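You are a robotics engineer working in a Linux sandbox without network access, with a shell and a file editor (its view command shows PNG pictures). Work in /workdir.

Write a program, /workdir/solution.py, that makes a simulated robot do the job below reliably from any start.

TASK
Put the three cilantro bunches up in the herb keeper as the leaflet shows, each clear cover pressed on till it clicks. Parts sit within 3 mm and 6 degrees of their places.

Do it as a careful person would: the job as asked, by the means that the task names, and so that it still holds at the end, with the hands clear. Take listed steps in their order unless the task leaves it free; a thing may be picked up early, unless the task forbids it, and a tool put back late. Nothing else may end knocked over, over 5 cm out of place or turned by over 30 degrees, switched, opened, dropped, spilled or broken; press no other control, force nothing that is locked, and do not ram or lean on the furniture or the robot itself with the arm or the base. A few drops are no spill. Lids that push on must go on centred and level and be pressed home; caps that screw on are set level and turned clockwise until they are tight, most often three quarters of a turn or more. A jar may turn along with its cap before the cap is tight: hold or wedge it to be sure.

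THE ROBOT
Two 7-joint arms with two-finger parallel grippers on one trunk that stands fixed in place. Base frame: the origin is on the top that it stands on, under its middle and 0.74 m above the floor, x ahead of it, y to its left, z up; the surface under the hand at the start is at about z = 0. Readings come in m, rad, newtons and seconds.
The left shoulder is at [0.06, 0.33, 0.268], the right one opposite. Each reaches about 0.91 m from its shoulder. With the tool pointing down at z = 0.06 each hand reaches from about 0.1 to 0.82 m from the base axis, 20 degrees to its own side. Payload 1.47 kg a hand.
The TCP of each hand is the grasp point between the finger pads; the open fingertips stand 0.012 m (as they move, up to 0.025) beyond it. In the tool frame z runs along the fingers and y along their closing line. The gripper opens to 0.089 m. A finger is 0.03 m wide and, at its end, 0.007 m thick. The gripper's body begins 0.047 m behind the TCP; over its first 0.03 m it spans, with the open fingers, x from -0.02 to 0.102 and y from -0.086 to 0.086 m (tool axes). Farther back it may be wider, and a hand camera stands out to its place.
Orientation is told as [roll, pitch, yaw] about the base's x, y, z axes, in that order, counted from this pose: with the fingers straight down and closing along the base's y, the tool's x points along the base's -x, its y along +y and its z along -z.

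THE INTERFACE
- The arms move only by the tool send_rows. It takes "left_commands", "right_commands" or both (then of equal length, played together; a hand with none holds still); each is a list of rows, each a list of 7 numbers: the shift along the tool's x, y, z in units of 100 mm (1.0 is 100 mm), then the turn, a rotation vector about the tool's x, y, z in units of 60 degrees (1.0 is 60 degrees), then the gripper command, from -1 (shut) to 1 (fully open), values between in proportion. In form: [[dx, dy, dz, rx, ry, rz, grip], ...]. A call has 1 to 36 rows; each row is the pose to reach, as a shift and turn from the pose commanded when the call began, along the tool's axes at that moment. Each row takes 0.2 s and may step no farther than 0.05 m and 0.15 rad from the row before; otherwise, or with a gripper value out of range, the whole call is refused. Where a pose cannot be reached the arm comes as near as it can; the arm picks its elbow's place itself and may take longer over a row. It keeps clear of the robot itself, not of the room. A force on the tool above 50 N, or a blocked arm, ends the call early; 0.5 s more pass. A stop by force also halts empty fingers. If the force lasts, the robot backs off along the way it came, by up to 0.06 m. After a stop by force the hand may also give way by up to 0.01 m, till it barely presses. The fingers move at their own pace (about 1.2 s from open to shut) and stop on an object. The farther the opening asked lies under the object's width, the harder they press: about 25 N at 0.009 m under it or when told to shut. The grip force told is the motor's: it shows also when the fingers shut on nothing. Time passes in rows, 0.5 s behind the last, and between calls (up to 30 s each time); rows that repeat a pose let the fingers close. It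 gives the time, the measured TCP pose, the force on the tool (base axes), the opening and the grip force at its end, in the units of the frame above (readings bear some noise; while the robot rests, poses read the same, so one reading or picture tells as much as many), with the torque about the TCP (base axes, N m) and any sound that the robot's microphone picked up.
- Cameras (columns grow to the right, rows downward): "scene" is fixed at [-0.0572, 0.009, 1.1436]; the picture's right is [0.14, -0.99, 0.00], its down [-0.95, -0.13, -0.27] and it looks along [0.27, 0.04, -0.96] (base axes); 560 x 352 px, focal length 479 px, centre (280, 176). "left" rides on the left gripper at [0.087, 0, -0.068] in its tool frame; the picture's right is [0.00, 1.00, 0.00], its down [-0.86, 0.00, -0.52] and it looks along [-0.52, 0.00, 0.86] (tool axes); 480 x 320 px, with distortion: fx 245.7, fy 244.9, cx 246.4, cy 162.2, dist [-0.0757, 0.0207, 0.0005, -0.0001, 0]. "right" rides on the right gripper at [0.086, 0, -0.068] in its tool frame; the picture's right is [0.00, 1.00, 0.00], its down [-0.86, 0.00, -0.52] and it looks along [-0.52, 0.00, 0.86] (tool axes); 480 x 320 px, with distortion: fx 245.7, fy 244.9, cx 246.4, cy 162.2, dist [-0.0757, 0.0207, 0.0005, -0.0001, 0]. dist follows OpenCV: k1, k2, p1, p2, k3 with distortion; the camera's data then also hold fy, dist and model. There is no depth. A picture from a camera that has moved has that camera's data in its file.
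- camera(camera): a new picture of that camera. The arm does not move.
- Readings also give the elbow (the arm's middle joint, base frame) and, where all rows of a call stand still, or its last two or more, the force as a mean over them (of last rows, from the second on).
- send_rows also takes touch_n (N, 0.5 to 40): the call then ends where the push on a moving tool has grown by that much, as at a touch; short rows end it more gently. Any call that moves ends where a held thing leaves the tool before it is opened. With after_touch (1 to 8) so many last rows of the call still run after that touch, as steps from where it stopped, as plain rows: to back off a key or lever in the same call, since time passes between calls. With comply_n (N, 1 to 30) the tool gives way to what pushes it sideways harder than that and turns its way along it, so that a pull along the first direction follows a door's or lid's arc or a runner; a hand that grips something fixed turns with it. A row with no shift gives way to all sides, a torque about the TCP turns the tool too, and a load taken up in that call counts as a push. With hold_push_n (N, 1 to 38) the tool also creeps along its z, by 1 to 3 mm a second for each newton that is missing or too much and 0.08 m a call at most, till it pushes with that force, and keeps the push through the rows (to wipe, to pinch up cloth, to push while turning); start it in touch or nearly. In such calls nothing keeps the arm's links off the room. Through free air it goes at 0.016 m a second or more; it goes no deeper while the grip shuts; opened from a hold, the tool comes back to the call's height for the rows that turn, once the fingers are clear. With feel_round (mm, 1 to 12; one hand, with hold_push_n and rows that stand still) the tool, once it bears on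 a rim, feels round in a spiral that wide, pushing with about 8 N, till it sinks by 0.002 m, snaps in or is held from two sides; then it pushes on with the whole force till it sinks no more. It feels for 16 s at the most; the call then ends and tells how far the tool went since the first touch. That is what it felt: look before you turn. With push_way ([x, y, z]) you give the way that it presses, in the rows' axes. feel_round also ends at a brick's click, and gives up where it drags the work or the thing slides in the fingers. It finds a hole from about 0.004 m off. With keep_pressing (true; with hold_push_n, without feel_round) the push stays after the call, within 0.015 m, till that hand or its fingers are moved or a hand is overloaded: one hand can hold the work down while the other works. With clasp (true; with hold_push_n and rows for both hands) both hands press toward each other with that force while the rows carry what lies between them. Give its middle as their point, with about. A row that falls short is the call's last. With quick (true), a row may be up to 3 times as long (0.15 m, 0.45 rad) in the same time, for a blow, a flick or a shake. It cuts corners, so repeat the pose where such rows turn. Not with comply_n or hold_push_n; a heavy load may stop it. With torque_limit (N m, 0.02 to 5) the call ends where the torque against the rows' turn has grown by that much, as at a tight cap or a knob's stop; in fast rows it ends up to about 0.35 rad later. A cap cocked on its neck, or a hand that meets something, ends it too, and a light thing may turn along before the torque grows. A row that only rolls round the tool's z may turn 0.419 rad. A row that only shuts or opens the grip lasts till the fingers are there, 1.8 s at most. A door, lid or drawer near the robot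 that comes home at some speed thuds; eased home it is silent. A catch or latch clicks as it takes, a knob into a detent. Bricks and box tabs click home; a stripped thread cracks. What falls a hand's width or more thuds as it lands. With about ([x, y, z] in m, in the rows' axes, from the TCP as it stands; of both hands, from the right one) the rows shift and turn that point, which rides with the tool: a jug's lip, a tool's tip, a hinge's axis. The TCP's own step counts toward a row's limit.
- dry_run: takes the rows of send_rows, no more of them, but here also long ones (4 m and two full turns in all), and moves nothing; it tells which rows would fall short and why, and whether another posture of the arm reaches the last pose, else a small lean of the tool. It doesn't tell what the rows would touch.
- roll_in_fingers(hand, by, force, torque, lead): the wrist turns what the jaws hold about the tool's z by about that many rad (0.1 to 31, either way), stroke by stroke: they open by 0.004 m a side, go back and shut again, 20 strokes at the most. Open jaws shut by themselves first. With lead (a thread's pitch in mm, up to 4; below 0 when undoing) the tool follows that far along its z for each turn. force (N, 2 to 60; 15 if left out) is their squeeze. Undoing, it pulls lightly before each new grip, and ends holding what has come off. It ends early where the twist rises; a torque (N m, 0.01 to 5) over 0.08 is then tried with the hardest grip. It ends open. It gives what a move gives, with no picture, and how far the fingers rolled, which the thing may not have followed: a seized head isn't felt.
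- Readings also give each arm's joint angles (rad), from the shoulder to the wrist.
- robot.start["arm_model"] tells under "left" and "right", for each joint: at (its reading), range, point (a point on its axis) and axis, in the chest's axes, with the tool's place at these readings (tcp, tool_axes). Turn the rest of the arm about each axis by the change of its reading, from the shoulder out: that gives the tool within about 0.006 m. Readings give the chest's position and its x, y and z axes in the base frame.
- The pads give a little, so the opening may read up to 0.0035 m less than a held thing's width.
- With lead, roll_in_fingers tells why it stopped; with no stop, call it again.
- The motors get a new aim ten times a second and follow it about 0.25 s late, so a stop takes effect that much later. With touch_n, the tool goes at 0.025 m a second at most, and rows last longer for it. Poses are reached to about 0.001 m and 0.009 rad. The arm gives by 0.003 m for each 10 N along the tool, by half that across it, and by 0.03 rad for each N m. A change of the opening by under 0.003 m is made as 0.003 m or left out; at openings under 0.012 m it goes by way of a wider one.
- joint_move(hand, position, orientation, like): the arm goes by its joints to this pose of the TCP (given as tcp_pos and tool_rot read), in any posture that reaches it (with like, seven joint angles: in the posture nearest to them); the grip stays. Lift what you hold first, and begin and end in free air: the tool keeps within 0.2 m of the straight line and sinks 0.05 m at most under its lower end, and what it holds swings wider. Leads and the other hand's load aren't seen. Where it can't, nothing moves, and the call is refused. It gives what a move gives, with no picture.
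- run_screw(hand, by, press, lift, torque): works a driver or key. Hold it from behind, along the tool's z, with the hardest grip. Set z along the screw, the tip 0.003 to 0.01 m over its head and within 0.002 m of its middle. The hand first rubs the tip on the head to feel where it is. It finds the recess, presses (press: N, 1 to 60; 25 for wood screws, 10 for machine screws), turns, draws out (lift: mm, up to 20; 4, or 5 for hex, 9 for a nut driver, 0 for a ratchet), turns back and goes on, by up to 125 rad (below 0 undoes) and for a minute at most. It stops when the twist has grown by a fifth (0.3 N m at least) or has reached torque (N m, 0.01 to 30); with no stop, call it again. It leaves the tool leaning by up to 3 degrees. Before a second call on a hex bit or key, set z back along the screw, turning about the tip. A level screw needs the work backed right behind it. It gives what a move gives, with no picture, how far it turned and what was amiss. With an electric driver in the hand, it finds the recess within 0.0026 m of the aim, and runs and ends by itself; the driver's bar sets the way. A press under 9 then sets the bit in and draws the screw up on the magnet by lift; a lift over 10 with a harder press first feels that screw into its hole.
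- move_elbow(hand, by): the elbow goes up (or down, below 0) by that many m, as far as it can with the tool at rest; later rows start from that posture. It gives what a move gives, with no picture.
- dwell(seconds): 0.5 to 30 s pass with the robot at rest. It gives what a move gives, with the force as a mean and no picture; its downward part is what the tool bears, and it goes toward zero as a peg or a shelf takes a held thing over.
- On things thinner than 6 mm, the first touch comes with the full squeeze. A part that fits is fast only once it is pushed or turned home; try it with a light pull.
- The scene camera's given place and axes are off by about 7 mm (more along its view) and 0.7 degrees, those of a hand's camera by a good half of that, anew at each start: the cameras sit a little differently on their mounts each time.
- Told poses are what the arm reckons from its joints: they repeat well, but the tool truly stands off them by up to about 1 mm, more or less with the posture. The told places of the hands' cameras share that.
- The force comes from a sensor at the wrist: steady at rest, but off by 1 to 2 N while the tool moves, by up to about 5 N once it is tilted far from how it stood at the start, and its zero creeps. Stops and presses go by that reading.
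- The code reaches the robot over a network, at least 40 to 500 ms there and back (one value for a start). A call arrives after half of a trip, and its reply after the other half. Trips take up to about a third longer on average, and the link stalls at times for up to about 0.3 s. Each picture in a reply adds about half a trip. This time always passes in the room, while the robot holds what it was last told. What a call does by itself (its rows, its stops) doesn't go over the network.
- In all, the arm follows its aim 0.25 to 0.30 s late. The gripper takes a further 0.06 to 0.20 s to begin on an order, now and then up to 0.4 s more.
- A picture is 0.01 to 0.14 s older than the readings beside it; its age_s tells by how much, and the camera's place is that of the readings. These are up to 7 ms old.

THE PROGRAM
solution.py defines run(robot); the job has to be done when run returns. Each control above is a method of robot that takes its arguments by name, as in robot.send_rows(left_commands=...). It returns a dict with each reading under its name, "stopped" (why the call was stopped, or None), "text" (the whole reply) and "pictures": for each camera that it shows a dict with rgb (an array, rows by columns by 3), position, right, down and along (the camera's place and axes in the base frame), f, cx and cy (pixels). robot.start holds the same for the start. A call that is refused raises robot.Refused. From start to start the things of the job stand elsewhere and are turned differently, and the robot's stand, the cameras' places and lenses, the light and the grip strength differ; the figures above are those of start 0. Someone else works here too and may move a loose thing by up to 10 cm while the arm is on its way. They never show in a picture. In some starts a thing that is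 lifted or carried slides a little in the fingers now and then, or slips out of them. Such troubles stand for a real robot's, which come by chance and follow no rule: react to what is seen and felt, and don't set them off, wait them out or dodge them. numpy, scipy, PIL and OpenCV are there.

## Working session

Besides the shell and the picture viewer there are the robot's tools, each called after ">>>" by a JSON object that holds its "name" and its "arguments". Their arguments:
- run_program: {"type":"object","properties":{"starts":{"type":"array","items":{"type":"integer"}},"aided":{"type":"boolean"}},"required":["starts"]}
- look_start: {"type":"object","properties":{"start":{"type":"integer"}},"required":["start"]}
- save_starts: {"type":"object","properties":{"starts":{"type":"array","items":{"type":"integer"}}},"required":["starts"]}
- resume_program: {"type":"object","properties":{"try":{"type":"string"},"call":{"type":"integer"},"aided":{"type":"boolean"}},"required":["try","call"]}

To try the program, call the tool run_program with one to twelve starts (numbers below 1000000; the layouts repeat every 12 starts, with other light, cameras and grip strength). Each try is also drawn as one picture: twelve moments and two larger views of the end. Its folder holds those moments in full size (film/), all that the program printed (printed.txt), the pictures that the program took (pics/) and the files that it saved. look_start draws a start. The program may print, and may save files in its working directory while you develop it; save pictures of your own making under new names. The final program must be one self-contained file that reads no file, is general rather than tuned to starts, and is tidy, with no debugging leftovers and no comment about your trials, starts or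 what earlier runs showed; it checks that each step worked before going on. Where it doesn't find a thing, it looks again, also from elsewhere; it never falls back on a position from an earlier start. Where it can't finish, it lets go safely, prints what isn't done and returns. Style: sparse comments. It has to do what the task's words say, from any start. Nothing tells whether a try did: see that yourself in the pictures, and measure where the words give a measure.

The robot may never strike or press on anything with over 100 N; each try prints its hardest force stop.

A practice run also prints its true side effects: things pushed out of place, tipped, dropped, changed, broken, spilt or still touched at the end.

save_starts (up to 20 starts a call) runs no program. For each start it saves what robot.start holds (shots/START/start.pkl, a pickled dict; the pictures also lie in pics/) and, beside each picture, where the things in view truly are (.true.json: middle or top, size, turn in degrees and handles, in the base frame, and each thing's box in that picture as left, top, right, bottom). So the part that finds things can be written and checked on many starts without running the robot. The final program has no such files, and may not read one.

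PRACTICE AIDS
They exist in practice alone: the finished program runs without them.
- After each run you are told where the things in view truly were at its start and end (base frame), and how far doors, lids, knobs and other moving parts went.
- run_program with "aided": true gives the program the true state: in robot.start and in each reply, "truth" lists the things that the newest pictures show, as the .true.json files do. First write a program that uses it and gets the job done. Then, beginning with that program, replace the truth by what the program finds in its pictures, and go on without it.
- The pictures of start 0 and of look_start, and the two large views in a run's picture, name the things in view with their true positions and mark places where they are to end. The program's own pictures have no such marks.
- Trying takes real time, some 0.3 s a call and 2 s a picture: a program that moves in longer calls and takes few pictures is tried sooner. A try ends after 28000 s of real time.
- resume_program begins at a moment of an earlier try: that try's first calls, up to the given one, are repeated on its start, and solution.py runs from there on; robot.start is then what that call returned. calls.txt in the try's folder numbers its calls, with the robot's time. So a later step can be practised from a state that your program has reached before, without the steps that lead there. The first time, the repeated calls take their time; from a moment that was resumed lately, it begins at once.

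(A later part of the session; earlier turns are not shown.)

>>> {"name": "run_program", "arguments": {"starts": [288,289,290,291,292,293,294,295]}}

```text
start 288: the program ran to its end; ended at 996 s after 463 calls; force stops 0; side effects: none; picture: runs/045_start288/film.png
truly, at the start (base frame, m): keeper cup middle [0.159, 0.174, 0.035], turned -28.0 degrees; stem holder middle [0.34, 0.258, 0.028], turned 169.0 degrees; cilantro bunch middle [0.242, -0.189, 0.03], turned -90.0 degrees; keeper cup middle [0.21, 0.326, 0.039], turned -90.0 degrees; stem holder middle [0.317, 0.349, 0.028], turned 136.0 degrees; cilantro bunch middle [0.242, -0.264, 0.03], turned -90.0 degrees; stem holder middle [0.312, 0.477, 0.023], turned 22.0 degrees; cilantro bunch middle [0.242, -0.339, 0.03], turned -90.0 degrees; clear cover middle [0.399, -0.08, 0.028], turned -125.0 degrees; clear cover middle [0.388, -0.171, 0.038], turned -177.0 degrees; clear cover middle [0.371, -0.371, 0.038], turned -159.0 degrees; herb keeper base middle [0.3, 0.026, 0.016], turned -90.0 degrees; herb keeper leaflet middle [0.557, 0.289, 0.133], turned -96.0 degrees; glass lid middle [0.33, 0.83, 0.2], turned -86.0 degrees; cup board middle [0.265, 0.326, 0.005], turned -90.0 degrees; ladle middle [0.575, 0.77, 0.204], turned 94.0 degrees
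truly, at the end (base frame, m): keeper cup middle [0.3, -0.059, 0.043], turned 19.0 degrees; stem holder middle [0.301, -0.059, 0.064], turned 168.0 degrees; cilantro bunch middle [0.301, 0.11, 0.09], turned 44.0 degrees; keeper cup middle [0.3, 0.111, 0.043], turned -79.0 degrees; stem holder middle [0.3, 0.027, 0.064], turned 135.0 degrees; cilantro bunch middle [0.211, -0.291, 0.03], turned -91.0 degrees; keeper cup middle [0.3, 0.027, 0.043], turned 95.0 degrees; stem holder middle [0.3, 0.111, 0.064], turned 164.0 degrees; cilantro bunch middle [0.301, 0.027, 0.09], turned 45.0 degrees; clear cover middle [0.397, -0.079, 0.028], turned 145.0 degrees; clear cover middle [0.3, 0.027, 0.118], turned -64.0 degrees; clear cover middle [0.3, 0.111, 0.118], turned 149.0 degrees; cup board middle [0.265, 0.326, 0.005], turned -90.0 degrees; herb board middle [0.295, -0.264, 0.011], turned -90.0 degrees; herb keeper leaflet middle [0.557, 0.289, 0.133], turned -96.0 degrees
truly, parts that move: top right island unit drawer slides from 0 (shut) to 475 (open) mm: 0 at the start, 0 to 0 on the way, 0 at the end
Looking again, as the bunch slipped out of the fingers
Looking again, as no bunch can be reached
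Looking again, as no bunch can be reached
Not done: place 3 has no bunch

start 289: the program ran to its end; ended at 981 s after 461 calls; force stops 0; side effects: none; picture: runs/045_start289/film.png
truly, at the start (base frame, m): keeper cup middle [0.236, 0.124, 0.039], turned -21.0 degrees; stem holder middle [0.325, 0.099, 0.028], turned 97.0 degrees; cilantro bunch middle [0.3, -0.298, 0.03], turned -90.0 degrees; keeper cup middle [0.26, 0.216, 0.039], turned -93.0 degrees; stem holder middle [0.396, 0.175, 0.028], turned -18.0 degrees; cilantro bunch middle [0.3, -0.373, 0.03], turned -90.0 degrees; stem holder middle [0.414, 0.277, 0.028], turned -21.0 degrees; cilantro bunch middle [0.3, -0.448, 0.03], turned -90.0 degrees; clear cover middle [0.408, -0.287, 0.038], turned 163.0 degrees; clear cover middle [0.45, -0.164, 0.028], turned 89.0 degrees; clear cover middle [0.448, -0.503, 0.037], turned 177.0 degrees; herb keeper leaflet middle [0.603, 0.149, 0.133], turned -82.0 degrees; herb keeper base middle [0.35, -0.074, 0.016], turned -90.0 degrees; cup board middle [0.315, 0.213, 0.005], turned -93.0 degrees; herb board middle [0.353, -0.373, 0.011], turned -90.0 degrees
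truly, at the end (base frame, m): keeper cup middle [0.351, -0.074, 0.043], turned -11.0 degrees; stem holder middle [0.35, -0.159, 0.064], turned 155.0 degrees; cilantro bunch middle [0.35, -0.159, 0.09], turned 48.0 degrees; keeper cup middle [0.351, -0.159, 0.043], turned -93.0 degrees; stem holder middle [0.351, -0.074, 0.064], turned -15.0 degrees; cilantro bunch middle [0.351, -0.074, 0.09], turned 46.0 degrees; keeper cup middle [0.351, 0.011, 0.043], turned 122.0 degrees; stem holder middle [0.35, 0.011, 0.064], turned 1.0 degrees; cilantro bunch middle [0.351, 0.011, 0.09], turned 33.0 degrees; clear cover middle [0.351, -0.159, 0.118], turned 69.0 degrees; clear cover middle [0.351, -0.074, 0.118], turned 17.0 degrees; clear cover middle [0.351, 0.011, 0.118], turned -1.0 degrees; herb board middle [0.353, -0.373, 0.011], turned -90.0 degrees; cup board middle [0.315, 0.213, 0.005], turned -93.0 degrees
Looking again, as the cover is not where it was
Done: all three covers clicked.

start 290: the program ran to its end; ended at 1214 s after 460 calls; force stops 0; side effects: none; picture: runs/045_start290/film.png
truly, at the start (base frame, m): keeper cup middle [0.227, 0.188, 0.039], turned -113.0 degrees; cilantro bunch middle [0.245, -0.26, 0.03], turned -93.0 degrees; keeper cup middle [0.21, 0.276, 0.039], turned -90.0 degrees; stem holder middle [0.289, 0.314, 0.028], turned -16.0 degrees; cilantro bunch middle [0.242, -0.335, 0.03], turned -93.0 degrees; keeper cup middle [0.42, 0.394, 0.026], turned 87.0 degrees; stem holder middle [0.296, 0.387, 0.028], turned -172.0 degrees; cilantro bunch middle [0.239, -0.41, 0.03], turned -93.0 degrees; clear cover middle [0.413, -0.12, 0.028], turned 47.0 degrees; clear cover middle [0.428, -0.314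, 0.038], turned 169.0 degrees; clear cover middle [0.422, -0.418, 0.038], turned 62.0 degrees; herb keeper leaflet middle [0.536, 0.225, 0.133], turned -96.0 degrees; herb keeper base middle [0.3, -0.024, 0.016], turned -90.0 degrees; cup board middle [0.265, 0.276, 0.005], turned -90.0 degrees; glass lid middle [0.33, 0.78, 0.2], turned -86.0 degrees; ladle middle [0.575, 0.72, 0.204], turned 94.0 degrees
truly, at the end (base frame, m): keeper cup middle [0.3, -0.108, 0.043], turned 138.0 degrees; stem holder middle [0.301, 0.061, 0.064], turned -46.0 degrees; cilantro bunch middle [0.299, -0.023, 0.09], turned 65.0 degrees; keeper cup middle [0.3, -0.023, 0.043], turned -130.0 degrees; stem holder middle [0.3, -0.109, 0.064], turned -44.0 degrees; cilantro bunch middle [0.3, -0.11, 0.09], turned 47.0 degrees; keeper cup middle [0.301, 0.062, 0.043], turned 10.0 degrees; stem holder middle [0.299, -0.023, 0.064], turned 169.0 degrees; cilantro bunch middle [0.299, 0.061, 0.09], turned 46.0 degrees; clear cover middle [0.3, -0.108, 0.118], turned -12.0 degrees; clear cover middle [0.3, -0.023, 0.118], turned -19.0 degrees; clear cover middle [0.301, 0.062, 0.118], turned 128.0 degrees; herb board middle [0.295, -0.337, 0.011], turned -93.0 degrees; cup board middle [0.265, 0.276, 0.005], turned -90.0 degrees; herb keeper leaflet middle [0.536, 0.225, 0.133], turned -96.0 degrees
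Done: all three covers clicked.

start 291: the program ran to its end; ended at 1108 s after 540 calls; force stops 0; side effects: none; picture: runs/045_start291/film.png
truly, at the start (base frame, m): keeper cup middle [0.211, 0.153, 0.039], turned 24.0 degrees; stem holder middle [0.338, 0.185, 0.028], turned -122.0 degrees; cilantro bunch middle [0.292, -0.289, 0.03], turned -90.0 degrees; keeper cup middle [0.248, 0.253, 0.039], turned -76.0 degrees; stem holder middle [0.414, 0.255, 0.028], turned -92.0 degrees; cilantro bunch middle [0.292, -0.364, 0.03], turned -90.0 degrees; keeper cup middle [0.27, 0.33, 0.039], turned -94.0 degrees; stem holder middle [0.428, 0.321, 0.028], turned -3.0 degrees; cilantro bunch middle [0.292, -0.439, 0.03], turned -90.0 degrees; clear cover middle [0.25, -0.175, 0.028], turned 46.0 degrees; clear cover middle [0.445, -0.231, 0.037], turned 145.0 degrees; herb keeper base middle [0.35, -0.074, 0.016], turned -90.0 degrees; herb keeper leaflet middle [0.619, 0.103, 0.133], turned -84.0 degrees; cup board middle [0.319, 0.237, 0.005], turned -94.0 degrees; glass lid middle [0.38, 0.73, 0.2], turned -86.0 degrees; ladle middle [0.625, 0.67, 0.204], turned 94.0 degrees
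truly, at the end (base frame, m): keeper cup middle [0.351, -0.074, 0.043], turned 12.0 degrees; stem holder middle [0.351, -0.158, 0.064], turned -123.0 degrees; cilantro bunch middle [0.35, -0.16, 0.09], turned -142.0 degrees; keeper cup middle [0.35, 0.012, 0.043], turned -166.0 degrees; stem holder middle [0.35, -0.074, 0.064], turned -92.0 degrees; cilantro bunch middle [0.35, -0.074, 0.09], turned 58.0 degrees; keeper cup middle [0.35, -0.159, 0.043], turned -18.0 degrees; stem holder middle [0.35, 0.012, 0.064], turned -10.0 degrees; cilantro bunch middle [0.35, 0.011, 0.09], turned 49.0 degrees; clear cover middle [0.35, -0.159, 0.118], turned 20.0 degrees; clear cover middle [0.35, 0.012, 0.118], turned 142.0 degrees; clear cover middle [0.351, -0.074, 0.118], turned -49.0 degrees; herb board middle [0.345, -0.364, 0.011], turned -90.0 degrees; cup board middle [0.319, 0.237, 0.005], turned -94.0 degrees
truly, parts that move: top right island unit drawer slides from 0 (shut) to 475 (open) mm: 0 at the start, 0 to 0 on the way, 0 at the end
Something was heard to fall.
Looking again, as the bunch slipped out of the fingers
Done: all three covers clicked.

start 292: the program ran to its end; ended at 1667 s after 680 calls; force stops 0; side effects: none; picture: runs/045_start292/film.png
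truly, at the start (base frame, m): keeper cup middle [0.193, 0.099, 0.035], turned -99.0 degrees; stem holder middle [0.413, 0.129, 0.028], turned 25.0 degrees; cilantro bunch middle [0.285, -0.311, 0.03], turned -85.0 degrees; keeper cup middle [0.26, 0.226, 0.039], turned -90.0 degrees; stem holder middle [0.339, 0.329, 0.028], turned -13.0 degrees; cilantro bunch middle [0.291, -0.386, 0.03], turned -85.0 degrees; keeper cup middle [0.227, 0.312, 0.039], turned 134.0 degrees; stem holder middle [0.436, 0.336, 0.023], turned 54.0 degrees; cilantro bunch middle [0.298, -0.461, 0.03], turned -85.0 degrees; clear cover middle [0.413, -0.286, 0.038], turned 57.0 degrees; clear cover middle [0.469, -0.366, 0.038], turned -166.0 degrees; clear cover middle [0.484, -0.48, 0.038], turned -43.0 degrees; herb keeper base middle [0.35, -0.074, 0.016], turned -90.0 degrees; herb keeper leaflet middle [0.584, 0.059, 0.133], turned -91.0 degrees; cup board middle [0.315, 0.226, 0.005], turned -90.0 degrees; herb board middle [0.344, -0.381, 0.011], turned -85.0 degrees
truly, at the end (base frame, m): keeper cup middle [0.35, 0.011, 0.043], turned 93.0 degrees; stem holder middle [0.35, -0.074, 0.064], turned 24.0 degrees; cilantro bunch middle [0.351, -0.159, 0.09], turned 50.0 degrees; keeper cup middle [0.35, -0.158, 0.043], turned -86.0 degrees; stem holder middle [0.35, -0.158, 0.064], turned 12.0 degrees; cilantro bunch middle [0.349, -0.075, 0.09], turned 55.0 degrees; keeper cup middle [0.35, -0.074, 0.043], turned 24.0 degrees; stem holder middle [0.349, 0.011, 0.064], turned 74.0 degrees; cilantro bunch middle [0.349, 0.011, 0.09], turned 44.0 degrees; clear cover middle [0.35, -0.158, 0.118], turned -138.0 degrees; clear cover middle [0.35, 0.011, 0.118], turned -138.0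 degrees; clear cover middle [0.35, -0.074, 0.118], turned 166.0 degrees; herb board middle [0.344, -0.381, 0.011], turned -85.0 degrees; cup board middle [0.315, 0.226, 0.005], turned -90.0 degrees
Looking again, as the cup slipped out of the fingers
Looking again, as there is no way to the keeper with the bunch
Done: all three covers clicked.

start 293: the program ran to its end; ended at 976 s after 473 calls; force stops 0; side effects: none; picture: runs/045_start293/film.png
truly, at the start (base frame, m): keeper cup middle [0.231, 0.113, 0.039], turned 112.0 degrees; stem holder middle [0.313, 0.107, 0.028], turned -21.0 degrees; cilantro bunch middle [0.242, -0.289, 0.03], turned -90.0 degrees; keeper cup middle [0.19, 0.233, 0.039], turned 111.0 degrees; stem holder middle [0.289, 0.25, 0.028], turned 82.0 degrees; cilantro bunch middle [0.242, -0.364, 0.03], turned -90.0 degrees; keeper cup middle [0.224, 0.349, 0.039], turned 42.0 degrees; stem holder middle [0.363, 0.256, 0.028], turned -91.0 degrees; cilantro bunch middle [0.242, -0.439, 0.03], turned -90.0 degrees; clear cover middle [0.2, -0.191, 0.033], turned 149.0 degrees; clear cover middle [0.416, -0.17, 0.028], turned -62.0 degrees; clear cover middle [0.382, -0.509, 0.035], turned -134.0 degrees; herb keeper base middle [0.3, -0.074, 0.016], turned -90.0 degrees; herb keeper leaflet middle [0.542, 0.205, 0.133], turned -83.0 degrees; glass lid middle [0.33, 0.73, 0.2], turned -86.0 degrees; ladle middle [0.575, 0.67, 0.204], turned 94.0 degrees
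truly, at the end (base frame, m): keeper cup middle [0.301, -0.159, 0.043], turned 107.0 degrees; stem holder middle [0.3, -0.159, 0.064], turned -20.0 degrees; cilantro bunch middle [0.301, -0.074, 0.09], turned 80.0 degrees; keeper cup middle [0.301, 0.011, 0.043], turned -169.0 degrees; stem holder middle [0.3, -0.073, 0.064], turned 78.0 degrees; cilantro bunch middle [0.3, -0.158, 0.09], turned 61.0 degrees; keeper cup middle [0.3, -0.073, 0.043], turned 71.0 degrees; stem holder middle [0.301, 0.012, 0.064], turned -92.0 degrees; cilantro bunch middle [0.301, 0.012, 0.09], turned 57.0 degrees; clear cover middle [0.3, -0.073, 0.118], turned 33.0 degrees; clear cover middle [0.301, 0.011, 0.118], turned 171.0 degrees; clear cover middle [0.301, -0.159, 0.118], turned -46.0 degrees; herb board middle [0.295, -0.364, 0.011], turned -90.0 degrees; cup board middle [0.268, 0.228, 0.005], turned -87.0 degrees
truly, parts that move: top right island unit drawer slides from 0 (shut) to 475 (open) mm: 0 at the start, 0 to 0 on the way, 0 at the end
Done: all three covers clicked.

start 294: the program ran to its end; ended at 1268 s after 584 calls; force stops 0; side effects: none; picture: runs/045_start294/film.png
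truly, at the start (base frame, m): keeper cup middle [0.307, 0.216, 0.039], turned 57.0 degrees; stem holder middle [0.338, 0.139, 0.028], turned -3.0 degrees; cilantro bunch middle [0.296, -0.321, 0.03], turned -92.0 degrees; keeper cup middle [0.156, 0.215, 0.026], turned 99.0 degrees; stem holder middle [0.416, 0.105, 0.028], turned 79.0 degrees; cilantro bunch middle [0.293, -0.396, 0.03], turned -92.0 degrees; keeper cup middle [0.233, 0.421, 0.026], turned -148.0 degrees; stem holder middle [0.395, 0.308, 0.028], turned 35.0 degrees; cilantro bunch middle [0.29, -0.47, 0.03], turned -92.0 degrees; clear cover middle [0.458, -0.285, 0.038], turned -169.0 degrees; clear cover middle [0.48, -0.41, 0.038], turned 173.0 degrees; clear cover middle [0.416, -0.479, 0.038], turned 39.0 degrees; herb keeper leaflet middle [0.584, 0.059, 0.133], turned -95.0 degrees; herb keeper base middle [0.35, -0.074, 0.016], turned -90.0 degrees; cup board middle [0.315, 0.226, 0.005], turned -90.0 degrees
truly, at the end (base frame, m): keeper cup middle [0.351, -0.158, 0.043], turned 57.0 degrees; stem holder middle [0.35, -0.074, 0.064], turned 27.0 degrees; cilantro bunch middle [0.352, -0.16, 0.09], turned 72.0 degrees; keeper cup middle [0.35, 0.011, 0.043], turned -136.0 degrees; stem holder middle [0.35, -0.159, 0.064], turned 72.0 degrees; cilantro bunch middle [0.35, 0.011, 0.09], turned 20.0 degrees; keeper cup middle [0.35, -0.073, 0.043], turned 110.0 degrees; stem holder middle [0.35, 0.011, 0.064], turned 14.0 degrees; cilantro bunch middle [0.351, -0.074, 0.09], turned 27.0 degrees; clear cover middle [0.351, -0.158, 0.118], turned -18.0 degrees; clear cover middle [0.35, 0.011, 0.118], turned 169.0 degrees; clear cover middle [0.35, -0.073, 0.118], turned -48.0 degrees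; herb board middle [0.346, -0.398, 0.011], turned -92.0 degrees; cup board middle [0.315, 0.226, 0.005], turned -90.0 degrees
truly, parts that move: top right island unit drawer slides from 0 (shut) to 475 (open) mm: 0 at the start, 0 to 0 on the way, 0 at the end; second right island unit drawer slides from 0 (shut) to 475 (open) mm: 0 at the start, 0 to 0 on the way, 0 at the end
Done: all three covers clicked.

start 295: the program ran to its end; ended at 1229 s after 623 calls; force stops 0; side effects: none; picture: runs/045_start295/film.png
truly, at the start (base frame, m): keeper cup middle [0.408, 0.253, 0.039], turned 0.0 degrees; stem holder middle [0.335, 0.146, 0.028], turned -123.0 degrees; cilantro bunch middle [0.301, -0.281, 0.03], turned -98.0 degrees; keeper cup middle [0.26, 0.226, 0.039], turned -90.0 degrees; stem holder middle [0.329, 0.279, 0.028], turned -178.0 degrees; cilantro bunch middle [0.291, -0.355, 0.03], turned -98.0 degrees; keeper cup middle [0.193, 0.321, 0.035], turned -99.0 degrees; stem holder middle [0.345, 0.396, 0.022], turned -166.0 degrees; cilantro bunch middle [0.281, -0.43, 0.03], turned -98.0 degrees; clear cover middle [0.483, -0.216, 0.028], turned 158.0 degrees; clear cover middle [0.447, -0.377, 0.066], turned -98.0 degrees; clear cover middle [0.435, -0.466, 0.066], turned -98.0 degrees; herb keeper base middle [0.35, -0.074, 0.016], turned -90.0 degrees; cup board middle [0.315, 0.226, 0.005], turned -90.0 degrees; herb keeper leaflet middle [0.62, 0.149, 0.133], turned -99.0 degrees
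truly, at the end (base frame, m): keeper cup middle [0.351, -0.159, 0.043], turned 1.0 degrees; stem holder middle [0.35, -0.159, 0.064], turned -116.0 degrees; cilantro bunch middle [0.35, -0.159, 0.09], turned 65.0 degrees; keeper cup middle [0.35, -0.073, 0.043], turned -106.0 degrees; stem holder middle [0.35, -0.073, 0.064], turned -177.0 degrees; cilantro bunch middle [0.35, -0.073, 0.09], turned 63.0 degrees; keeper cup middle [0.35, 0.012, 0.043], turned -30.0 degrees; stem holder middle [0.35, 0.011, 0.064], turned -178.0 degrees; cilantro bunch middle [0.35, 0.011, 0.09], turned 40.0 degrees; clear cover middle [0.351, -0.159, 0.118], turned -41.0 degrees; clear cover middle [0.35, -0.073, 0.118], turned -98.0 degrees; clear cover middle [0.35, 0.012, 0.118], turned -103.0 degrees; herb board middle [0.344, -0.363, 0.011], turned -98.0 degrees; cup board middle [0.315, 0.226, 0.005], turned -90.0 degrees
truly, parts that move: top right island unit drawer slides from 0 (shut) to 475 (open) mm: 0 at the start, 0 to 0 on the way, 0 at the end
Something was heard to fall.
Looking again, as the stem holder slipped out of the fingers
Something was heard to fall.
Looking again, as the stem holder slipped out of the fingers
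Looking again, as there is no way to the keeper with the bunch
Looking again, as the bunch does not show between the fingers
Done: all three covers clicked.
```

```bash
cd /workdir; cmp solution.py final_v14.py && echo same; wc -l solution.py; ls runs | tail -5
```

```text
same
2186 solution.py
045_start291
045_start292
045_start293
045_start294
045_start295
```

```bash
cd /workdir; cat runs/045_start288/printed.txt | head -40; ls runs/045_start288 runs/045_start288/film; nproc; grep -n "def " solution.py | wc -l; grep -n "no bunch can be reached\|can be reached" solution.py
```

```text
Looking again, as the bunch slipped out of the fingers
Looking again, as no bunch can be reached
Looking again, as no bunch can be reached
Not done: place 3 has no bunch
runs/045_start288:
calls.txt
film
film.png
pics
printed.txt
solution.py

runs/045_start288/film:
00_0s.png
01_35s.png
02_58s.png
03_115s.png
04_150s.png
05_227s.png
06_283s.png
07_404s.png
08_524s.png
09_723s.png
10_856s.png
11_996s.png
2
239
1917:        """Leaves the held part at the first of these places that can be reached, or else there as it comes."""
1958:        raise Trouble(f"no {kind.name} can be reached", parts[0].centre)
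```

```bash
cd /workdir; grep -n "def make_reachable" -A70 solution.py; grep -n "def list_grips" -A60 solution.py
```

```text
1948:    def make_reachable(self, kind):
1949-        """Moves a part that can't be put up from where it lies, or else one that hems it in, to an open place."""
1950-        parts, slot = self.scene.loose_parts(kind), self.scene.open_slots(kind)[0]
1951-        around = [other for other in self.scene.loose if other not in parts
1952-                  and any(clearance(other.rods(), part.skin(), 0.0) < 0.05 for part in parts)]
1953-        for part in parts + around:
1954-            if self.shift(part, lambda arm: self.resting_places(arm, part),
1955-                          lambda arm, place: part in around or self.plan_to_slot(arm, place, slot, part)):
1956-                return
1957-        self.tries[kind] += 3
1958-        raise Trouble(f"no {kind.name} can be reached", parts[0].centre)
1959-
1960-    def secure_cover(self):
1961-        """Stands up the cover that would roll off the table most easily when the herb board is jogged."""
1962-        self.look_closely(COVER)
1963-        cover = min(self.scene.loose_parts(COVER), key=self.scene.roll_to_edge, default=None)
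1964-        if cover and self.scene.roll_to_edge(cover) < 0.055:
1965-            self.shift(cover, lambda arm: sorted(self.resting_places(arm, cover),
1966-                                                 key=lambda place: (place.can_roll(), round(abs(place.axis[1])))))
1967-
1968-    # ------------------------------------------------------------ putting a part up
1969-
1970-    def post_watcher(self, arm, put):
1971-        """Brings the other arm's camera to where it sees the held part from the side; False if it can't."""
1972-        watcher, held = self.other(arm), arm.grip.part(arm.p, arm.R)
1973-        end = held.at(held.kind.low)
1974-        down = follow(arm.side, arm.q, put.p, put.R)
1975-        postures = [q for q in (down, follow(arm.side, down, put.end, put.R)) if np.isfinite(q).all()]
1976-        ways = directions([50, 65], 14)
1977-        hand, links = hand_balls(arm.opening), arm.links()
1978-        blocking = [Balls(tool_points(arm.p, arm.R, hand), hand[:, 3]), Balls(links[:, :3], links[:, 3])]
1979-        beside = [part for part in self.scene.put_up() if norm((part.centre - end)[:2]) > 0.04]
1980-        blocking += self.scene.fixtures() + [rod for part in beside for rod in part.rods()]
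1981-        greens = [rod for part in beside if part.kind is BUNCH for rod in part.rods()]
1982-        marks = [end, end - 0.075 * Z] if held.kind is COVER else [end + 0.01 * Z]
1983-        rays = ways[:, None] * np.linspace(0.03, 0.28, 18)[:, None]
1984-        sight = clearance(blocking, np.hstack([mark + rays for mark in marks]), 0.0)
1985-        behind = clearance(greens, marks[-1] - rays, 0.0)
1986-        across = np.abs(unit(ways * [1, 1, 0]) @ arm.R[:, 1])
1987-        cost = 1 - across + tightness(sight, 0.025) + 0.3 * tightness(np.maximum(behind, 0), 0.02) + 0.3 * ways[:, 2]
1988-        cost += 0.15 * norm(end + 0.25 * ways - watcher.p)
1989-        target = end - min(0.05, (end[2] - BASE_TOP) / 2) * Z
1990-        for i in np.argsort(cost)[:24]:
1991-            for distance in (0.23, 0.29):
1992-                poses = [watcher.lens.tool_pose(end + distance * ways[i], target, down)
1993-                         for down in heading(ROLLS[::3]) @ frame_about(ways[i]).T]
1994-                if sight[i] > 0 and self.travel_to_any(watcher, poses, also=[arm.body(q) for q in postures]):
1995-                    return True
1996-        return False
1997-
1998-    def insert(self, arm, slot, put, views):
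1999-        """Lowers the held part into its slot; returns whether it got there."""
2000-        scene, kind = self.scene, arm.grip.held.kind
2001-        keeper, met = scene.keeper.refit(views, scene.open_slots(CUP))
2002-        if met < 0.1 and len(views) > 1:
2003-            raise Trouble("the keeper base is not where it was")
2004-        goal = scene.goal(kind, slot, Keeper((keeper.pose + scene.keeper.pose) / 2) if met > 0.3 else None)
2005-        goal.centre[2] += arm.grip.drop(scene.top(slot))
2006-        p, R = arm.grip.nearest_pose(goal, put.R)
2007-        rim = p + (scene.top(slot) - goal.at(kind.low)[2]) * Z
2008-        aside = np.zeros(3)
2009-        if kind is COVER:
2010-            bunch = leaning_bunch(scene.goal(BUNCH, slot), views)
2011-            aside = (bunch.at(BUNCH.high - 0.012) - goal.centre) * [1, 1, 0]
2012-        if arm.move(rim + aside + 0.008 * Z, R, step=0.005, touch_n=4):
2013-            return False
2014-        if kind is COVER:
2015-            if arm.creep(rim + aside - 0.02 * Z) > 0.004 or arm.creep(rim - 0.055 * Z) > 0.004:
2016-                return False
2017-            return self.press_on(arm, slot, p - 0.002 * Z)
2018-        short = arm.creep(p - (0.0 if kind is BUNCH else 0.002) * Z)
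1329:def list_grips(kind):
1330-    """Grips that leave the hand clear of the part, the surest first. Lean is the tool's angle to the part's axis."""
1331-    grips = []
1332-    for rank, (height, width) in enumerate(kind.holds):
1333-        hand = hand_balls(width + 0.004, fine=True)
1334-        for lean in [0.0] + [way * lean for lean in LEANS for way in (1, -1)]:
1335-            axis = np.array([np.sin(lean), 0, -np.cos(lean)])
1336-            for depth in (0.017, 0.012, 0.008, 0.005):
1337-                held = Part(kind, (finger_tip(width) - depth) * Z - height * axis, axis)
1338-                margin = np.where(hand[:, 2] > -0.02, 0.0, 0.005)
1339-                if clearance(held.rods(), hand[:, :3], hand[:, 3] + margin) > 0:
1340-                    cost = 0.3 * rank + 0.7 * (abs(lean) - kind.lean) ** 2 + (0.017 - depth) ** 2 * 8000
1341-                    cost += 0.25 * (lean > 0.6)  # the camera would not see the lower end
1342-                    grips.append(Grip(held, width, cost))
1343-    length = kind.high - kind.low
1344-    for axis in (Y, -Y) if length < FULL_OPENING - 0.02 else ():  # end to end, for a part that lies against something
1345-        grips += [Grip(Part(kind, (finger_tip(length) - depth) * Z, axis), length, 2.5 - 50 * depth)
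1346-                  for depth in (0.004, -0.004)]
1347-    return sorted(grips, key=lambda grip: grip.cost)
1348-
1349-
1350-def near(obstacles, point, reach):
1351-    return [obstacle for obstacle in obstacles if obstacle.distance(point[None])[0] < reach]
1352-
1353-
1354-def hand_gaps(obstacles, p, R, balls):
1355-    """Clearance of the hand; its body, which is known less well than the fingers, is taken to be larger."""
1356-    return clearance(obstacles, tool_points(p, R, balls), balls[:, 3] + np.where(balls[:, 2] < -0.04, 0.004, 0))
1357-
1358-
1359-def straight(a, b):
1360-    return np.linspace(a, b, int(norm(b - a) / 0.035) + 2)[1:]
1361-
1362-
1363-def tightness(gap, wanted):
1364-    return np.maximum(1 - gap / wanted, 0) ** 2
1365-
1366-
1367-def lowest(p, R, balls):
1368-    return (tool_points(p, R, balls)[..., 2] - balls[:, 3]).min(-1)
1369-
1370-
1371-def best_postures(arm, space, R, stops):
1372-    """Postures at the first stop from which the tool can go straight through the others, and their costs."""
1373-    def room(q):
1374-        return np.minimum(space.arm_gap(q), 0.1 * (shoulder_play(q) - 0.2)) if len(q) else np.zeros(0)
1375-
1376-    first = all_postures(arm.side, stops[0], R, 36)
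1377-    gap = room(first)
1378-    cost = 0.12 * norm(first - arm.q) + 0.1 * np.abs(first[:, 1] - 0.2) + tightness(gap, 0.05)
1379-    keep = np.argsort(cost + 99 * (gap < 0.012))[:min(24, (gap >= 0.012).sum())]
1380-    first, gap, q = first[keep], gap[keep], first[keep]
1381-    for p in np.vstack([straight(a, b) for a, b in zip(stops, stops[1:])] + [np.zeros((0, 3))]):
1382-        if not len(q):
1383-            break
1384-        after = follow(arm.side, q, p, R)
1385-        keep = within_limits(after, 0.15) & (np.abs(after - q).max(-1) < 0.35)
1386-        first, q = first[keep], after[keep]
1387-        gap = np.minimum(gap[keep], room(q))
1388-    first, gap = first[gap > 0.01], gap[gap > 0.01]
1389-    cost = 0.12 * norm(first - arm.q) + 1.5 * tightness(gap, 0.045) + tightness(np.abs(np.sin(first[:, 5])), 0.3)
```

```bash
cd /workdir; cat t14.py; cat sim.py | head -80; grep -n "def shift" -A45 solution.py; grep -n "def plan_pick\|def plan_" solution.py; ls runs/045_start288/pics | tail -8
```

```text
exec(open('sim.py').read().split("if __name__")[0])
D=load_run('035_start255')[0]
s=[s for s in D['snaps'] if sum(len(k) for k in s['slots'])==5][0]
for ez in ([0.6255,0.1045,0.1025],[.619,.103,np.radians(6)],[.619,.108,np.radians(6)]):
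    j=fake(restore(s));VERB[0]=False;j.scene.easel.pose=np.array(ez)
    j.scene.loose=[p for p in j.scene.loose if p.kind is not HOLDER]
    part=Part(HOLDER,np.array([0.5234, 0.3437, 0.0235]), np.array([0.9634, 0.2263, 0.1439]));j.scene.loose.append(part)
    arm=j.left;j.park(j.right);obs=j.obstacles(arm,part)
    print('part gap',clearance([j.scene.easel],part.skin(),0.))
    t=time.time();res=[]
    for g in GRIPS[HOLDER]:
        pk=Pick(arm,obs,part,g)
        if np.isfinite(pk.bound()):
            b=pk.best();res.append((round(float(g.cost),2),g.width,g.held.axis.round(1).tolist(),round(float(pk.bound()),2),b and round(float(b.cost),2)))
    print(len(res),res,'%.0fs'%(time.time()-t),flush=True)
    for _ in range(3):
        try: j.bring(HOLDER)
        except Trouble as e: print('TROUBLE',e);break
        if not j.scene.open_slots(HOLDER): break
    print('%.0fs'%(time.time()-t))
exec(open('dev.py').read())
def slide(arm,p,R=None):
    R=arm.R if R is None else R
    for x in straight(arm.p,p):
        arm.q=follow(arm.side,arm.q,x,R);assert np.isfinite(arm.q).all()
    arm.p,arm.R=tool_pose(arm.side,arm.q)
def fake(j):
    def take(arm,part,grip,pick):
        arm.set_opening(pick.opening)
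        if not j.travel(arm,pick.postures): raise Trouble('no way to pick')
        slide(arm,pick.p);arm.grip=grip;arm.set_opening(grip.width);j.scene.loose.remove(part);slide(arm,pick.end)
        print('  take',arm.side,part.kind.name,part.centre.round(2),'grip %.2f pick %.2f'%(grip.cost,pick.cost),grip.held.axis.round(2),end=' ')
    def put_up(arm,slot,put):
        j.park(j.other(arm))
        if not j.travel(arm,put.postures): raise Trouble('no way to put')
        w=j.post_watcher(arm,put);slide(arm,put.p);j.scene.slots[slot].append(arm.grip.held.kind);arm.grip=None;arm.set_opening(put.opening);slide(arm,put.end)
        print('slot',slot,'put %.2f'%put.cost,put.R[:,2].round(2),'' if w else 'NO WATCHER',end=' ')
    def lay_down(arm,places):
        for place in places:
            put=Put(arm,j.obstacles(arm),place,arm.grip,.11).best()
            if put and j.travel(arm,put.postures):
                slide(arm,put.p);arm.grip=None;arm.set_opening(put.opening);slide(arm,put.end);j.scene.loose.append(place);print('LAY',place.centre.round(2),place.axis.round(1),end=' ');return
        raise Trouble('no place')
    j.take,j.put_up,j.lay_down,j.look_closely=take,put_up,lay_down,lambda k:None
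    return j
def play(snap):
    j=fake(restore(snap));VERB[0]=False
    for kind in KINDS:
        if kind is BUNCH: t=time.time();print('  runs',[round(j.scene.roll_to_edge(p),3) for p in j.scene.loose_parts(COVER)]);j.secure_cover();print('%.0fs'%(time.time()-t))
        for _ in range(6):
            if not j.scene.open_slots(kind): break
            t=time.time()
            try: j.bring(kind)
            except Trouble as e: print('TROUBLE',e);return j
            print('%.0fs'%(time.time()-t),flush=True)
    return j
if __name__=='__main__':
    for run in sys.argv[1:]:
        print(run);play(load_run(run)[0]['snaps'][0])
1935:    def shift(self, part, places, suits=lambda arm, place: True):
1936-        """Moves a loose part to the first of the places(arm) that suits; returns whether there was a way to."""
1937-        for arm in self.arms_for(part.centre):
1938-            self.park(self.other(arm))
1939-            obstacles = self.obstacles(arm, part)
1940-            for place in places(arm):
1941-                plan = plan_transfer(arm, part, obstacles, lambda grip: Put(arm, obstacles, place, grip, 0.11))
1942-                if plan and suits(arm, place):
1943-                    self.take(arm, part, *plan[1:3])
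1944-                    self.lay_down(arm, [place, *self.resting_places(arm, part)])
1945-                    return True
1946-        return False
1947-
1948-    def make_reachable(self, kind):
1949-        """Moves a part that can't be put up from where it lies, or else one that hems it in, to an open place."""
1950-        parts, slot = self.scene.loose_parts(kind), self.scene.open_slots(kind)[0]
1951-        around = [other for other in self.scene.loose if other not in parts
1952-                  and any(clearance(other.rods(), part.skin(), 0.0) < 0.05 for part in parts)]
1953-        for part in parts + around:
1954-            if self.shift(part, lambda arm: self.resting_places(arm, part),
1955-                          lambda arm, place: part in around or self.plan_to_slot(arm, place, slot, part)):
1956-                return
1957-        self.tries[kind] += 3
1958-        raise Trouble(f"no {kind.name} can be reached", parts[0].centre)
1959-
1960-    def secure_cover(self):
1961-        """Stands up the cover that would roll off the table most easily when the herb board is jogged."""
1962-        self.look_closely(COVER)
1963-        cover = min(self.scene.loose_parts(COVER), key=self.scene.roll_to_edge, default=None)
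1964-        if cover and self.scene.roll_to_edge(cover) < 0.055:
1965-            self.shift(cover, lambda arm: sorted(self.resting_places(arm, cover),
1966-                                                 key=lambda place: (place.can_roll(), round(abs(place.axis[1])))))
1967-
1968-    # ------------------------------------------------------------ putting a part up
1969-
1970-    def post_watcher(self, arm, put):
1971-        """Brings the other arm's camera to where it sees the held part from the side; False if it can't."""
1972-        watcher, held = self.other(arm), arm.grip.part(arm.p, arm.R)
1973-        end = held.at(held.kind.low)
1974-        down = follow(arm.side, arm.q, put.p, put.R)
1975-        postures = [q for q in (down, follow(arm.side, down, put.end, put.R)) if np.isfinite(q).all()]
1976-        ways = directions([50, 65], 14)
1977-        hand, links = hand_balls(arm.opening), arm.links()
1978-        blocking = [Balls(tool_points(arm.p, arm.R, hand), hand[:, 3]), Balls(links[:, :3], links[:, 3])]
1979-        beside = [part for part in self.scene.put_up() if norm((part.centre - end)[:2]) > 0.04]
1980-        blocking += self.scene.fixtures() + [rod for part in beside for rod in part.rods()]
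759:def plan_view(view, image, xs, ys, height):
1507:def plan_transfer(arm, part, obstacles, put_for, limit=8.0):
1866:    def plan_to_slot(self, arm, part, slot, without, limit=6.0):
491_left.json
491_left.png
505_right.json
505_right.png
507_right.json
507_right.png
510_right.json
510_right.png
```

View /workdir/runs/045_start288/film/11_996s.png

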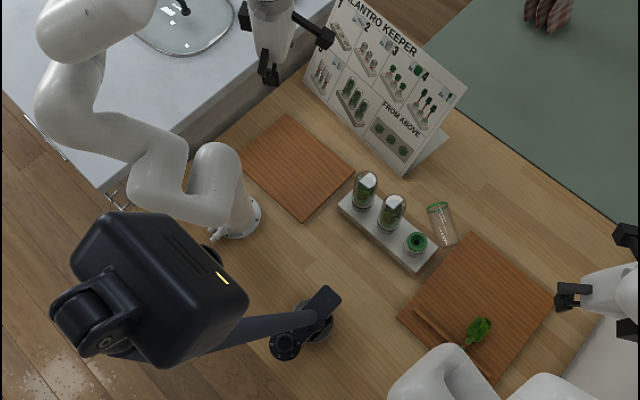

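```bash
cd /workdir; grep -n "def load_run" -A14 *.py | grep -v "^final\|^solution" | head -30; for d in runs/*; do n=${d##*start}; if [ $((n%12)) = 0 ] && ls $d/*.pkl >/dev/null 2>&1; then echo $d; fi; done | tail -4; sed -n 1390,1530p solution.py; sed -n 1860,1935p solution.py
```

```text
dev.py:43:def load_run(run):
dev.py-44-    D=pickle.load(open(f'runs/{run}/shots.pkl','rb'));L={}
dev.py-45-    for c,d in D['lens'].items(): L[c]=Lens.__new__(Lens);L[c].__dict__.update(d)
dev.py-46-    def view(i):
dev.py-47-        x=D['shots'][i];return View(x['pic'],L[x['cam']]).hide_fingers(x['opening'])
dev.py-48-    return D,L,view
runs/032_start228
runs/034_start240
runs/035_start252
runs/041_start252
    cost += 0.08 * awkwardness(first)
    return first[np.argsort(cost)], np.sort(cost)


class Approach:
    """The tool, turned as R, goes from start to p and on to end; postures are those that the arm may start in."""

    def __init__(self, cost, postures, R, start, p, end, opening):
        self.cost, self.postures, self.R, self.opening = cost, postures, R, opening
        self.start, self.p, self.end = start, p, end


def passes(obstacles, a, b, R, balls):
    return hand_gaps(obstacles, np.linspace(a, b, int(norm(b - a) / 0.012) + 2), R, balls).min() > 0.0005


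def back_off(obstacles, p, R, balls):
    """A place behind p on the tool's axis, above all loose parts if that can be."""
    needed = (CLUTTER_TOP - lowest(p, R, balls)) / max(-R[2, 2], 0.3)
    for length in np.unique(np.clip([needed, 0.7 * needed, 0], 0.06, 0.15))[::-1]:
        start = p - length * R[:, 2]
        if hand_gaps(obstacles, start, R, balls) > 0.006 and passes(obstacles, p, start, R, balls):
            return start
    return None


class Moves:
    """The ways for an arm to have a part at some pose in some grip: one for each roll about the part's axis."""

    def __init__(self, arm, others, part, grip):
        self.arm, self.others, self.part, self.grip = arm, others, part, grip
        self.close_by = near(others, part.centre, 0.35)
        p, R = grip.tool_poses(part, ROLLS)
        usable = (R[:, 2, 2] < 0.05) & (np.abs(R[:, 2, 1]) < 0.6)
        self.p, self.R = p[usable], R[usable]
        self.costs = (0.25 * angle_between(self.R[:, :, 0], arm.R[:, 0]) / np.pi + 0.3 * (1 + self.R[:, 2, 2])
                      + 3 * self.R[:, 2, 1] ** 2)
        for p, R in arm.snags:
            self.costs[(norm(self.p - p) < 0.015) & ((self.R * R).sum((1, 2)) > 2.85)] += 2.0

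    def gaps(self, opening, obstacles):
        gaps, open_ = np.full(len(self.p), -1.0), np.isfinite(self.costs)
        if open_.any():
            gaps[open_] = hand_gaps(obstacles, self.p[open_], self.R[open_], hand_balls(opening, True))
        return gaps

    def bound(self):
        return self.costs.min(initial=np.inf)

    def best(self):
        space = Space(self.arm.side, self.others, hand_balls(0.07))
        best, found = None, 0
        for i in np.argsort(self.costs):
            if not np.isfinite(self.costs[i]) or found == 4 or (best and self.costs[i] + 0.15 >= best.cost):
                break
            reachable = all_postures(self.arm.side, self.p[i], self.R[i], 24)
            stops = len(reachable) and space.arm_gap(reachable).max() > 0.008 and self.stops(i)
            postures, extra = best_postures(self.arm, space, self.R[i], stops) if stops else ((), ())
            found += len(extra) > 0
            if len(extra) and (best is None or self.costs[i] + extra[0] < best.cost):
                best = Approach(self.costs[i] + extra[0], postures, self.R[i], *stops, self.openings[i])
        return best


class Pick(Moves):
    """Going to a part along the tool's axis and lifting it."""

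    def __init__(self, arm, others, part, grip):
        super().__init__(arm, others, part, grip)
        around = near(self.close_by, part.centre, 0.22)
        shut = self.gaps(grip.width, around)
        self.costs[shut < 0.001] = np.inf
        openings = np.minimum(grip.width + np.array([0.024, 0.016, 0.010]), FULL_OPENING)
        gaps = np.array([np.minimum(shut, self.gaps(opening, around + part.rods())) for opening in openings])
        costs = np.where(gaps > 0.001, 1.5 * tightness(gaps, 0.009), np.inf)
        self.openings, self.costs = openings[costs.argmin(0)], self.costs + costs.min(0)

    def stops(self, i):
        p, R = self.p[i], self.R[i]
        start = back_off(self.close_by + self.part.rods(), p, R, hand_balls(self.openings[i], True))
        if start is None:
            return None
        balls = np.vstack([hand_balls(self.grip.width, True), self.grip.load() - [0, 0, 0, 0.008]])
        rise = np.clip(CLUTTER_TOP + 0.008 - lowest(p, R, balls), 0.04, 0.15)
        in_the_way = [solid for solid in self.close_by if hand_gaps([solid], p, R, balls) > 0.0005]
        ways = [Z] + [unit(Z + lean * a) for lean in (0.4, 0.9) for a in (-R[:, 2], *directions([90], 45))]
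        for end in [p + length * way for length in (rise, 0.06) for way in ways]:
            if hand_gaps(self.close_by, end, R, balls) > 0.012 and passes(in_the_way, p, end, R, balls):
                return start, p, end
        return None


class Put(Moves):
    """Lowering a held part to its goal from a height of lead above it, and drawing back."""

    def __init__(self, arm, others, goal, grip, lead):
        super().__init__(arm, others, goal, grip)
        self.lead = lead
        around = near(self.close_by, goal.centre, 0.22)
        shut = self.gaps(grip.width + 0.003, around)
        for rise in (0.045, 0.075) if goal.kind is COVER else ():  # up there it goes off centre, round the leaves
            shut = np.minimum(shut, hand_gaps(around, self.p + rise * Z, self.R, hand_balls(grip.width)) - 0.008)
        # a bunch's leaves catch on fingers that are not opened wide
        play, risk = np.array([(0.044, 0), (0.034, 0.3), (0.014, 1.5)] if goal.kind is BUNCH else [(0.014, 0)]).T
        openings = np.minimum(grip.width + play, FULL_OPENING)
        gaps = np.array([np.minimum(shut, self.gaps(opening, around)) for opening in openings])
        costs = np.where(gaps > 0.0005, 1.5 * tightness(gaps, 0.012) + risk[:, None], np.inf)
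        self.openings, self.costs = openings[costs.argmin(0)], self.costs + costs.min(0)

    def stops(self, i):
        p, R = self.p[i], self.R[i]
        start = p + self.lead * Z
        end = back_off(self.close_by, p, R, hand_balls(self.openings[i], True))
        free = end is not None and passes(self.close_by, p, start, R, hand_balls(self.grip.width + 0.003, True))
        return (start, p, end) if free else None


def plan_transfer(arm, part, obstacles, put_for, limit=8.0):
    """The best (cost, grip, pick, put) under a limit for taking a part to a goal; put_for gives a grip's Put."""
    queue = [(grip.cost + 0.5, k, grip, None, None) for k, grip in enumerate(GRIPS[part.kind])]
    best, tried = None, 0
    while queue and queue[0][0] < (best[0] - 0.5 if best else limit) and tried < (5 if best else 30):
        _, k, grip, pick, put = heapq.heappop(queue)
        if pick is None:
            pick = Pick(arm, obstacles, part, grip)
            if pick.bound() < limit:
                put = put_for(grip)
                heapq.heappush(queue, (grip.cost + pick.bound() + put.bound(), k, grip, pick, put))
            continue
        tried += 1
        pick = pick.best()
        put = pick and put.best()
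        if put and grip.cost + pick.cost + put.cost < (best[0] if best else limit):
            best = (grip.cost + pick.cost + put.cost, grip, pick, put)
    return best


GRIPS = {kind: list_grips(kind) for kind in KINDS}


# ---------------------------------------------------------------- what is where
        depth = self.scene.top(slot) - goal.at(kind.low)[2]
        put = Put(arm, self.obstacles(arm, without), goal, grip, depth + 0.045)
        if depth < 0.005:  # it would be let go before it is in
            put.costs[:] = np.inf
        return put

    def plan_to_slot(self, arm, part, slot, without, limit=6.0):
        self.park(self.other(arm))
        return plan_transfer(arm, part, self.obstacles(arm, without),
                             lambda grip: self.slot_put(arm, grip, slot, without), limit)

    def choose(self, kind):
        """The arm, loose part and slot that are easiest to bring together, with the plan for it."""
        usual = self.left if kind in (CUP, HOLDER) else self.right
        for arm in (usual, self.other(usual)):
            for slot in self.scene.open_slots(kind)[::-arm.outward]:
                best = None
                for part in self.scene.loose_parts(kind):
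                    plan = self.plan_to_slot(arm, part, slot, part, best[3][0] - 0.3 if best else 6.0)
                    best = (arm, part, slot, plan) if plan else best
                if best:
                    return best
        return None

    def take(self, arm, part, grip, pick):
        kind = part.kind
        if arm.opening < pick.opening:
            arm.set_opening(pick.opening)
        if not self.travel(arm, pick.postures):
            arm.snags.append((pick.p, pick.R))
            raise Trouble(f"there is no way to the {kind.name}", part.centre)
        arm.set_opening(pick.opening)
        view = self.view(arm, part.centre)
        seen = confirm(part, [view], spread=(.003, .003, .003, .05, .05))
        if seen and seen.matches(part, 0.006, 0.15):
            seen = fit_part(part, [view] + part.views[:4], (3,))
        elif self.doubted is not None and norm(self.doubted - part.centre) < 0.004:
            seen = part
        else:
            self.doubted = part.centre
            raise Trouble(f"the {kind.name} is not where it was", part.centre)
        p, R = grip.nearest_pose(seen, pick.R)
        arm.move(p - 0.04 * R[:, 2], R, step=0.005, touch_n=4) or arm.creep(p)
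        if norm(arm.p - p) > 0.004 or not arm.shut_on(grip):
            arm.snags.append((p, R))
            arm.move(pick.start, pick.R, step=0.015)
            raise Trouble(f"the {kind.name} could not be gripped", part.centre)
        self.scene.remove(part)
        if arm.move(p + pick.end - pick.p, R, step=0.012):
            raise Trouble(f"the {kind.name} could not be lifted", part.centre)

    # ------------------------------------------------------------ laying a part down

    def resting_places(self, arm, part):
        return self.scene.resting_places(part, np.array([0.38, self.scene.keeper.pose[1] + 0.2 * arm.outward, 0]))

    def lay_down(self, arm, places):
        """Leaves the held part at the first of these places that can be reached, or else there as it comes."""
        places = list(places)
        for place in places:
            put = Put(arm, self.obstacles(arm), place, arm.grip, 0.11).best()
            if put and self.travel(arm, put.postures):
                arm.move(put.p + 0.03 * Z, put.R, step=0.005, touch_n=4) or arm.creep(put.p - 0.012 * Z)
                arm.let_go(put)
                self.scene.loose.append(place)
                return
        if not any(self.hover(arm, place.middle() + 0.25 * Z) for place in places[:6]):
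            self.park(arm)
        start = arm.p
        arm.creep(start * [1, 1, 0])
        arm.grip = None
        arm.set_opening(FULL_OPENING)
        arm.move(start)
        raise Trouble("a part was set down as it came", start)

    def shift(self, part, places, suits=lambda arm, place: True):
```

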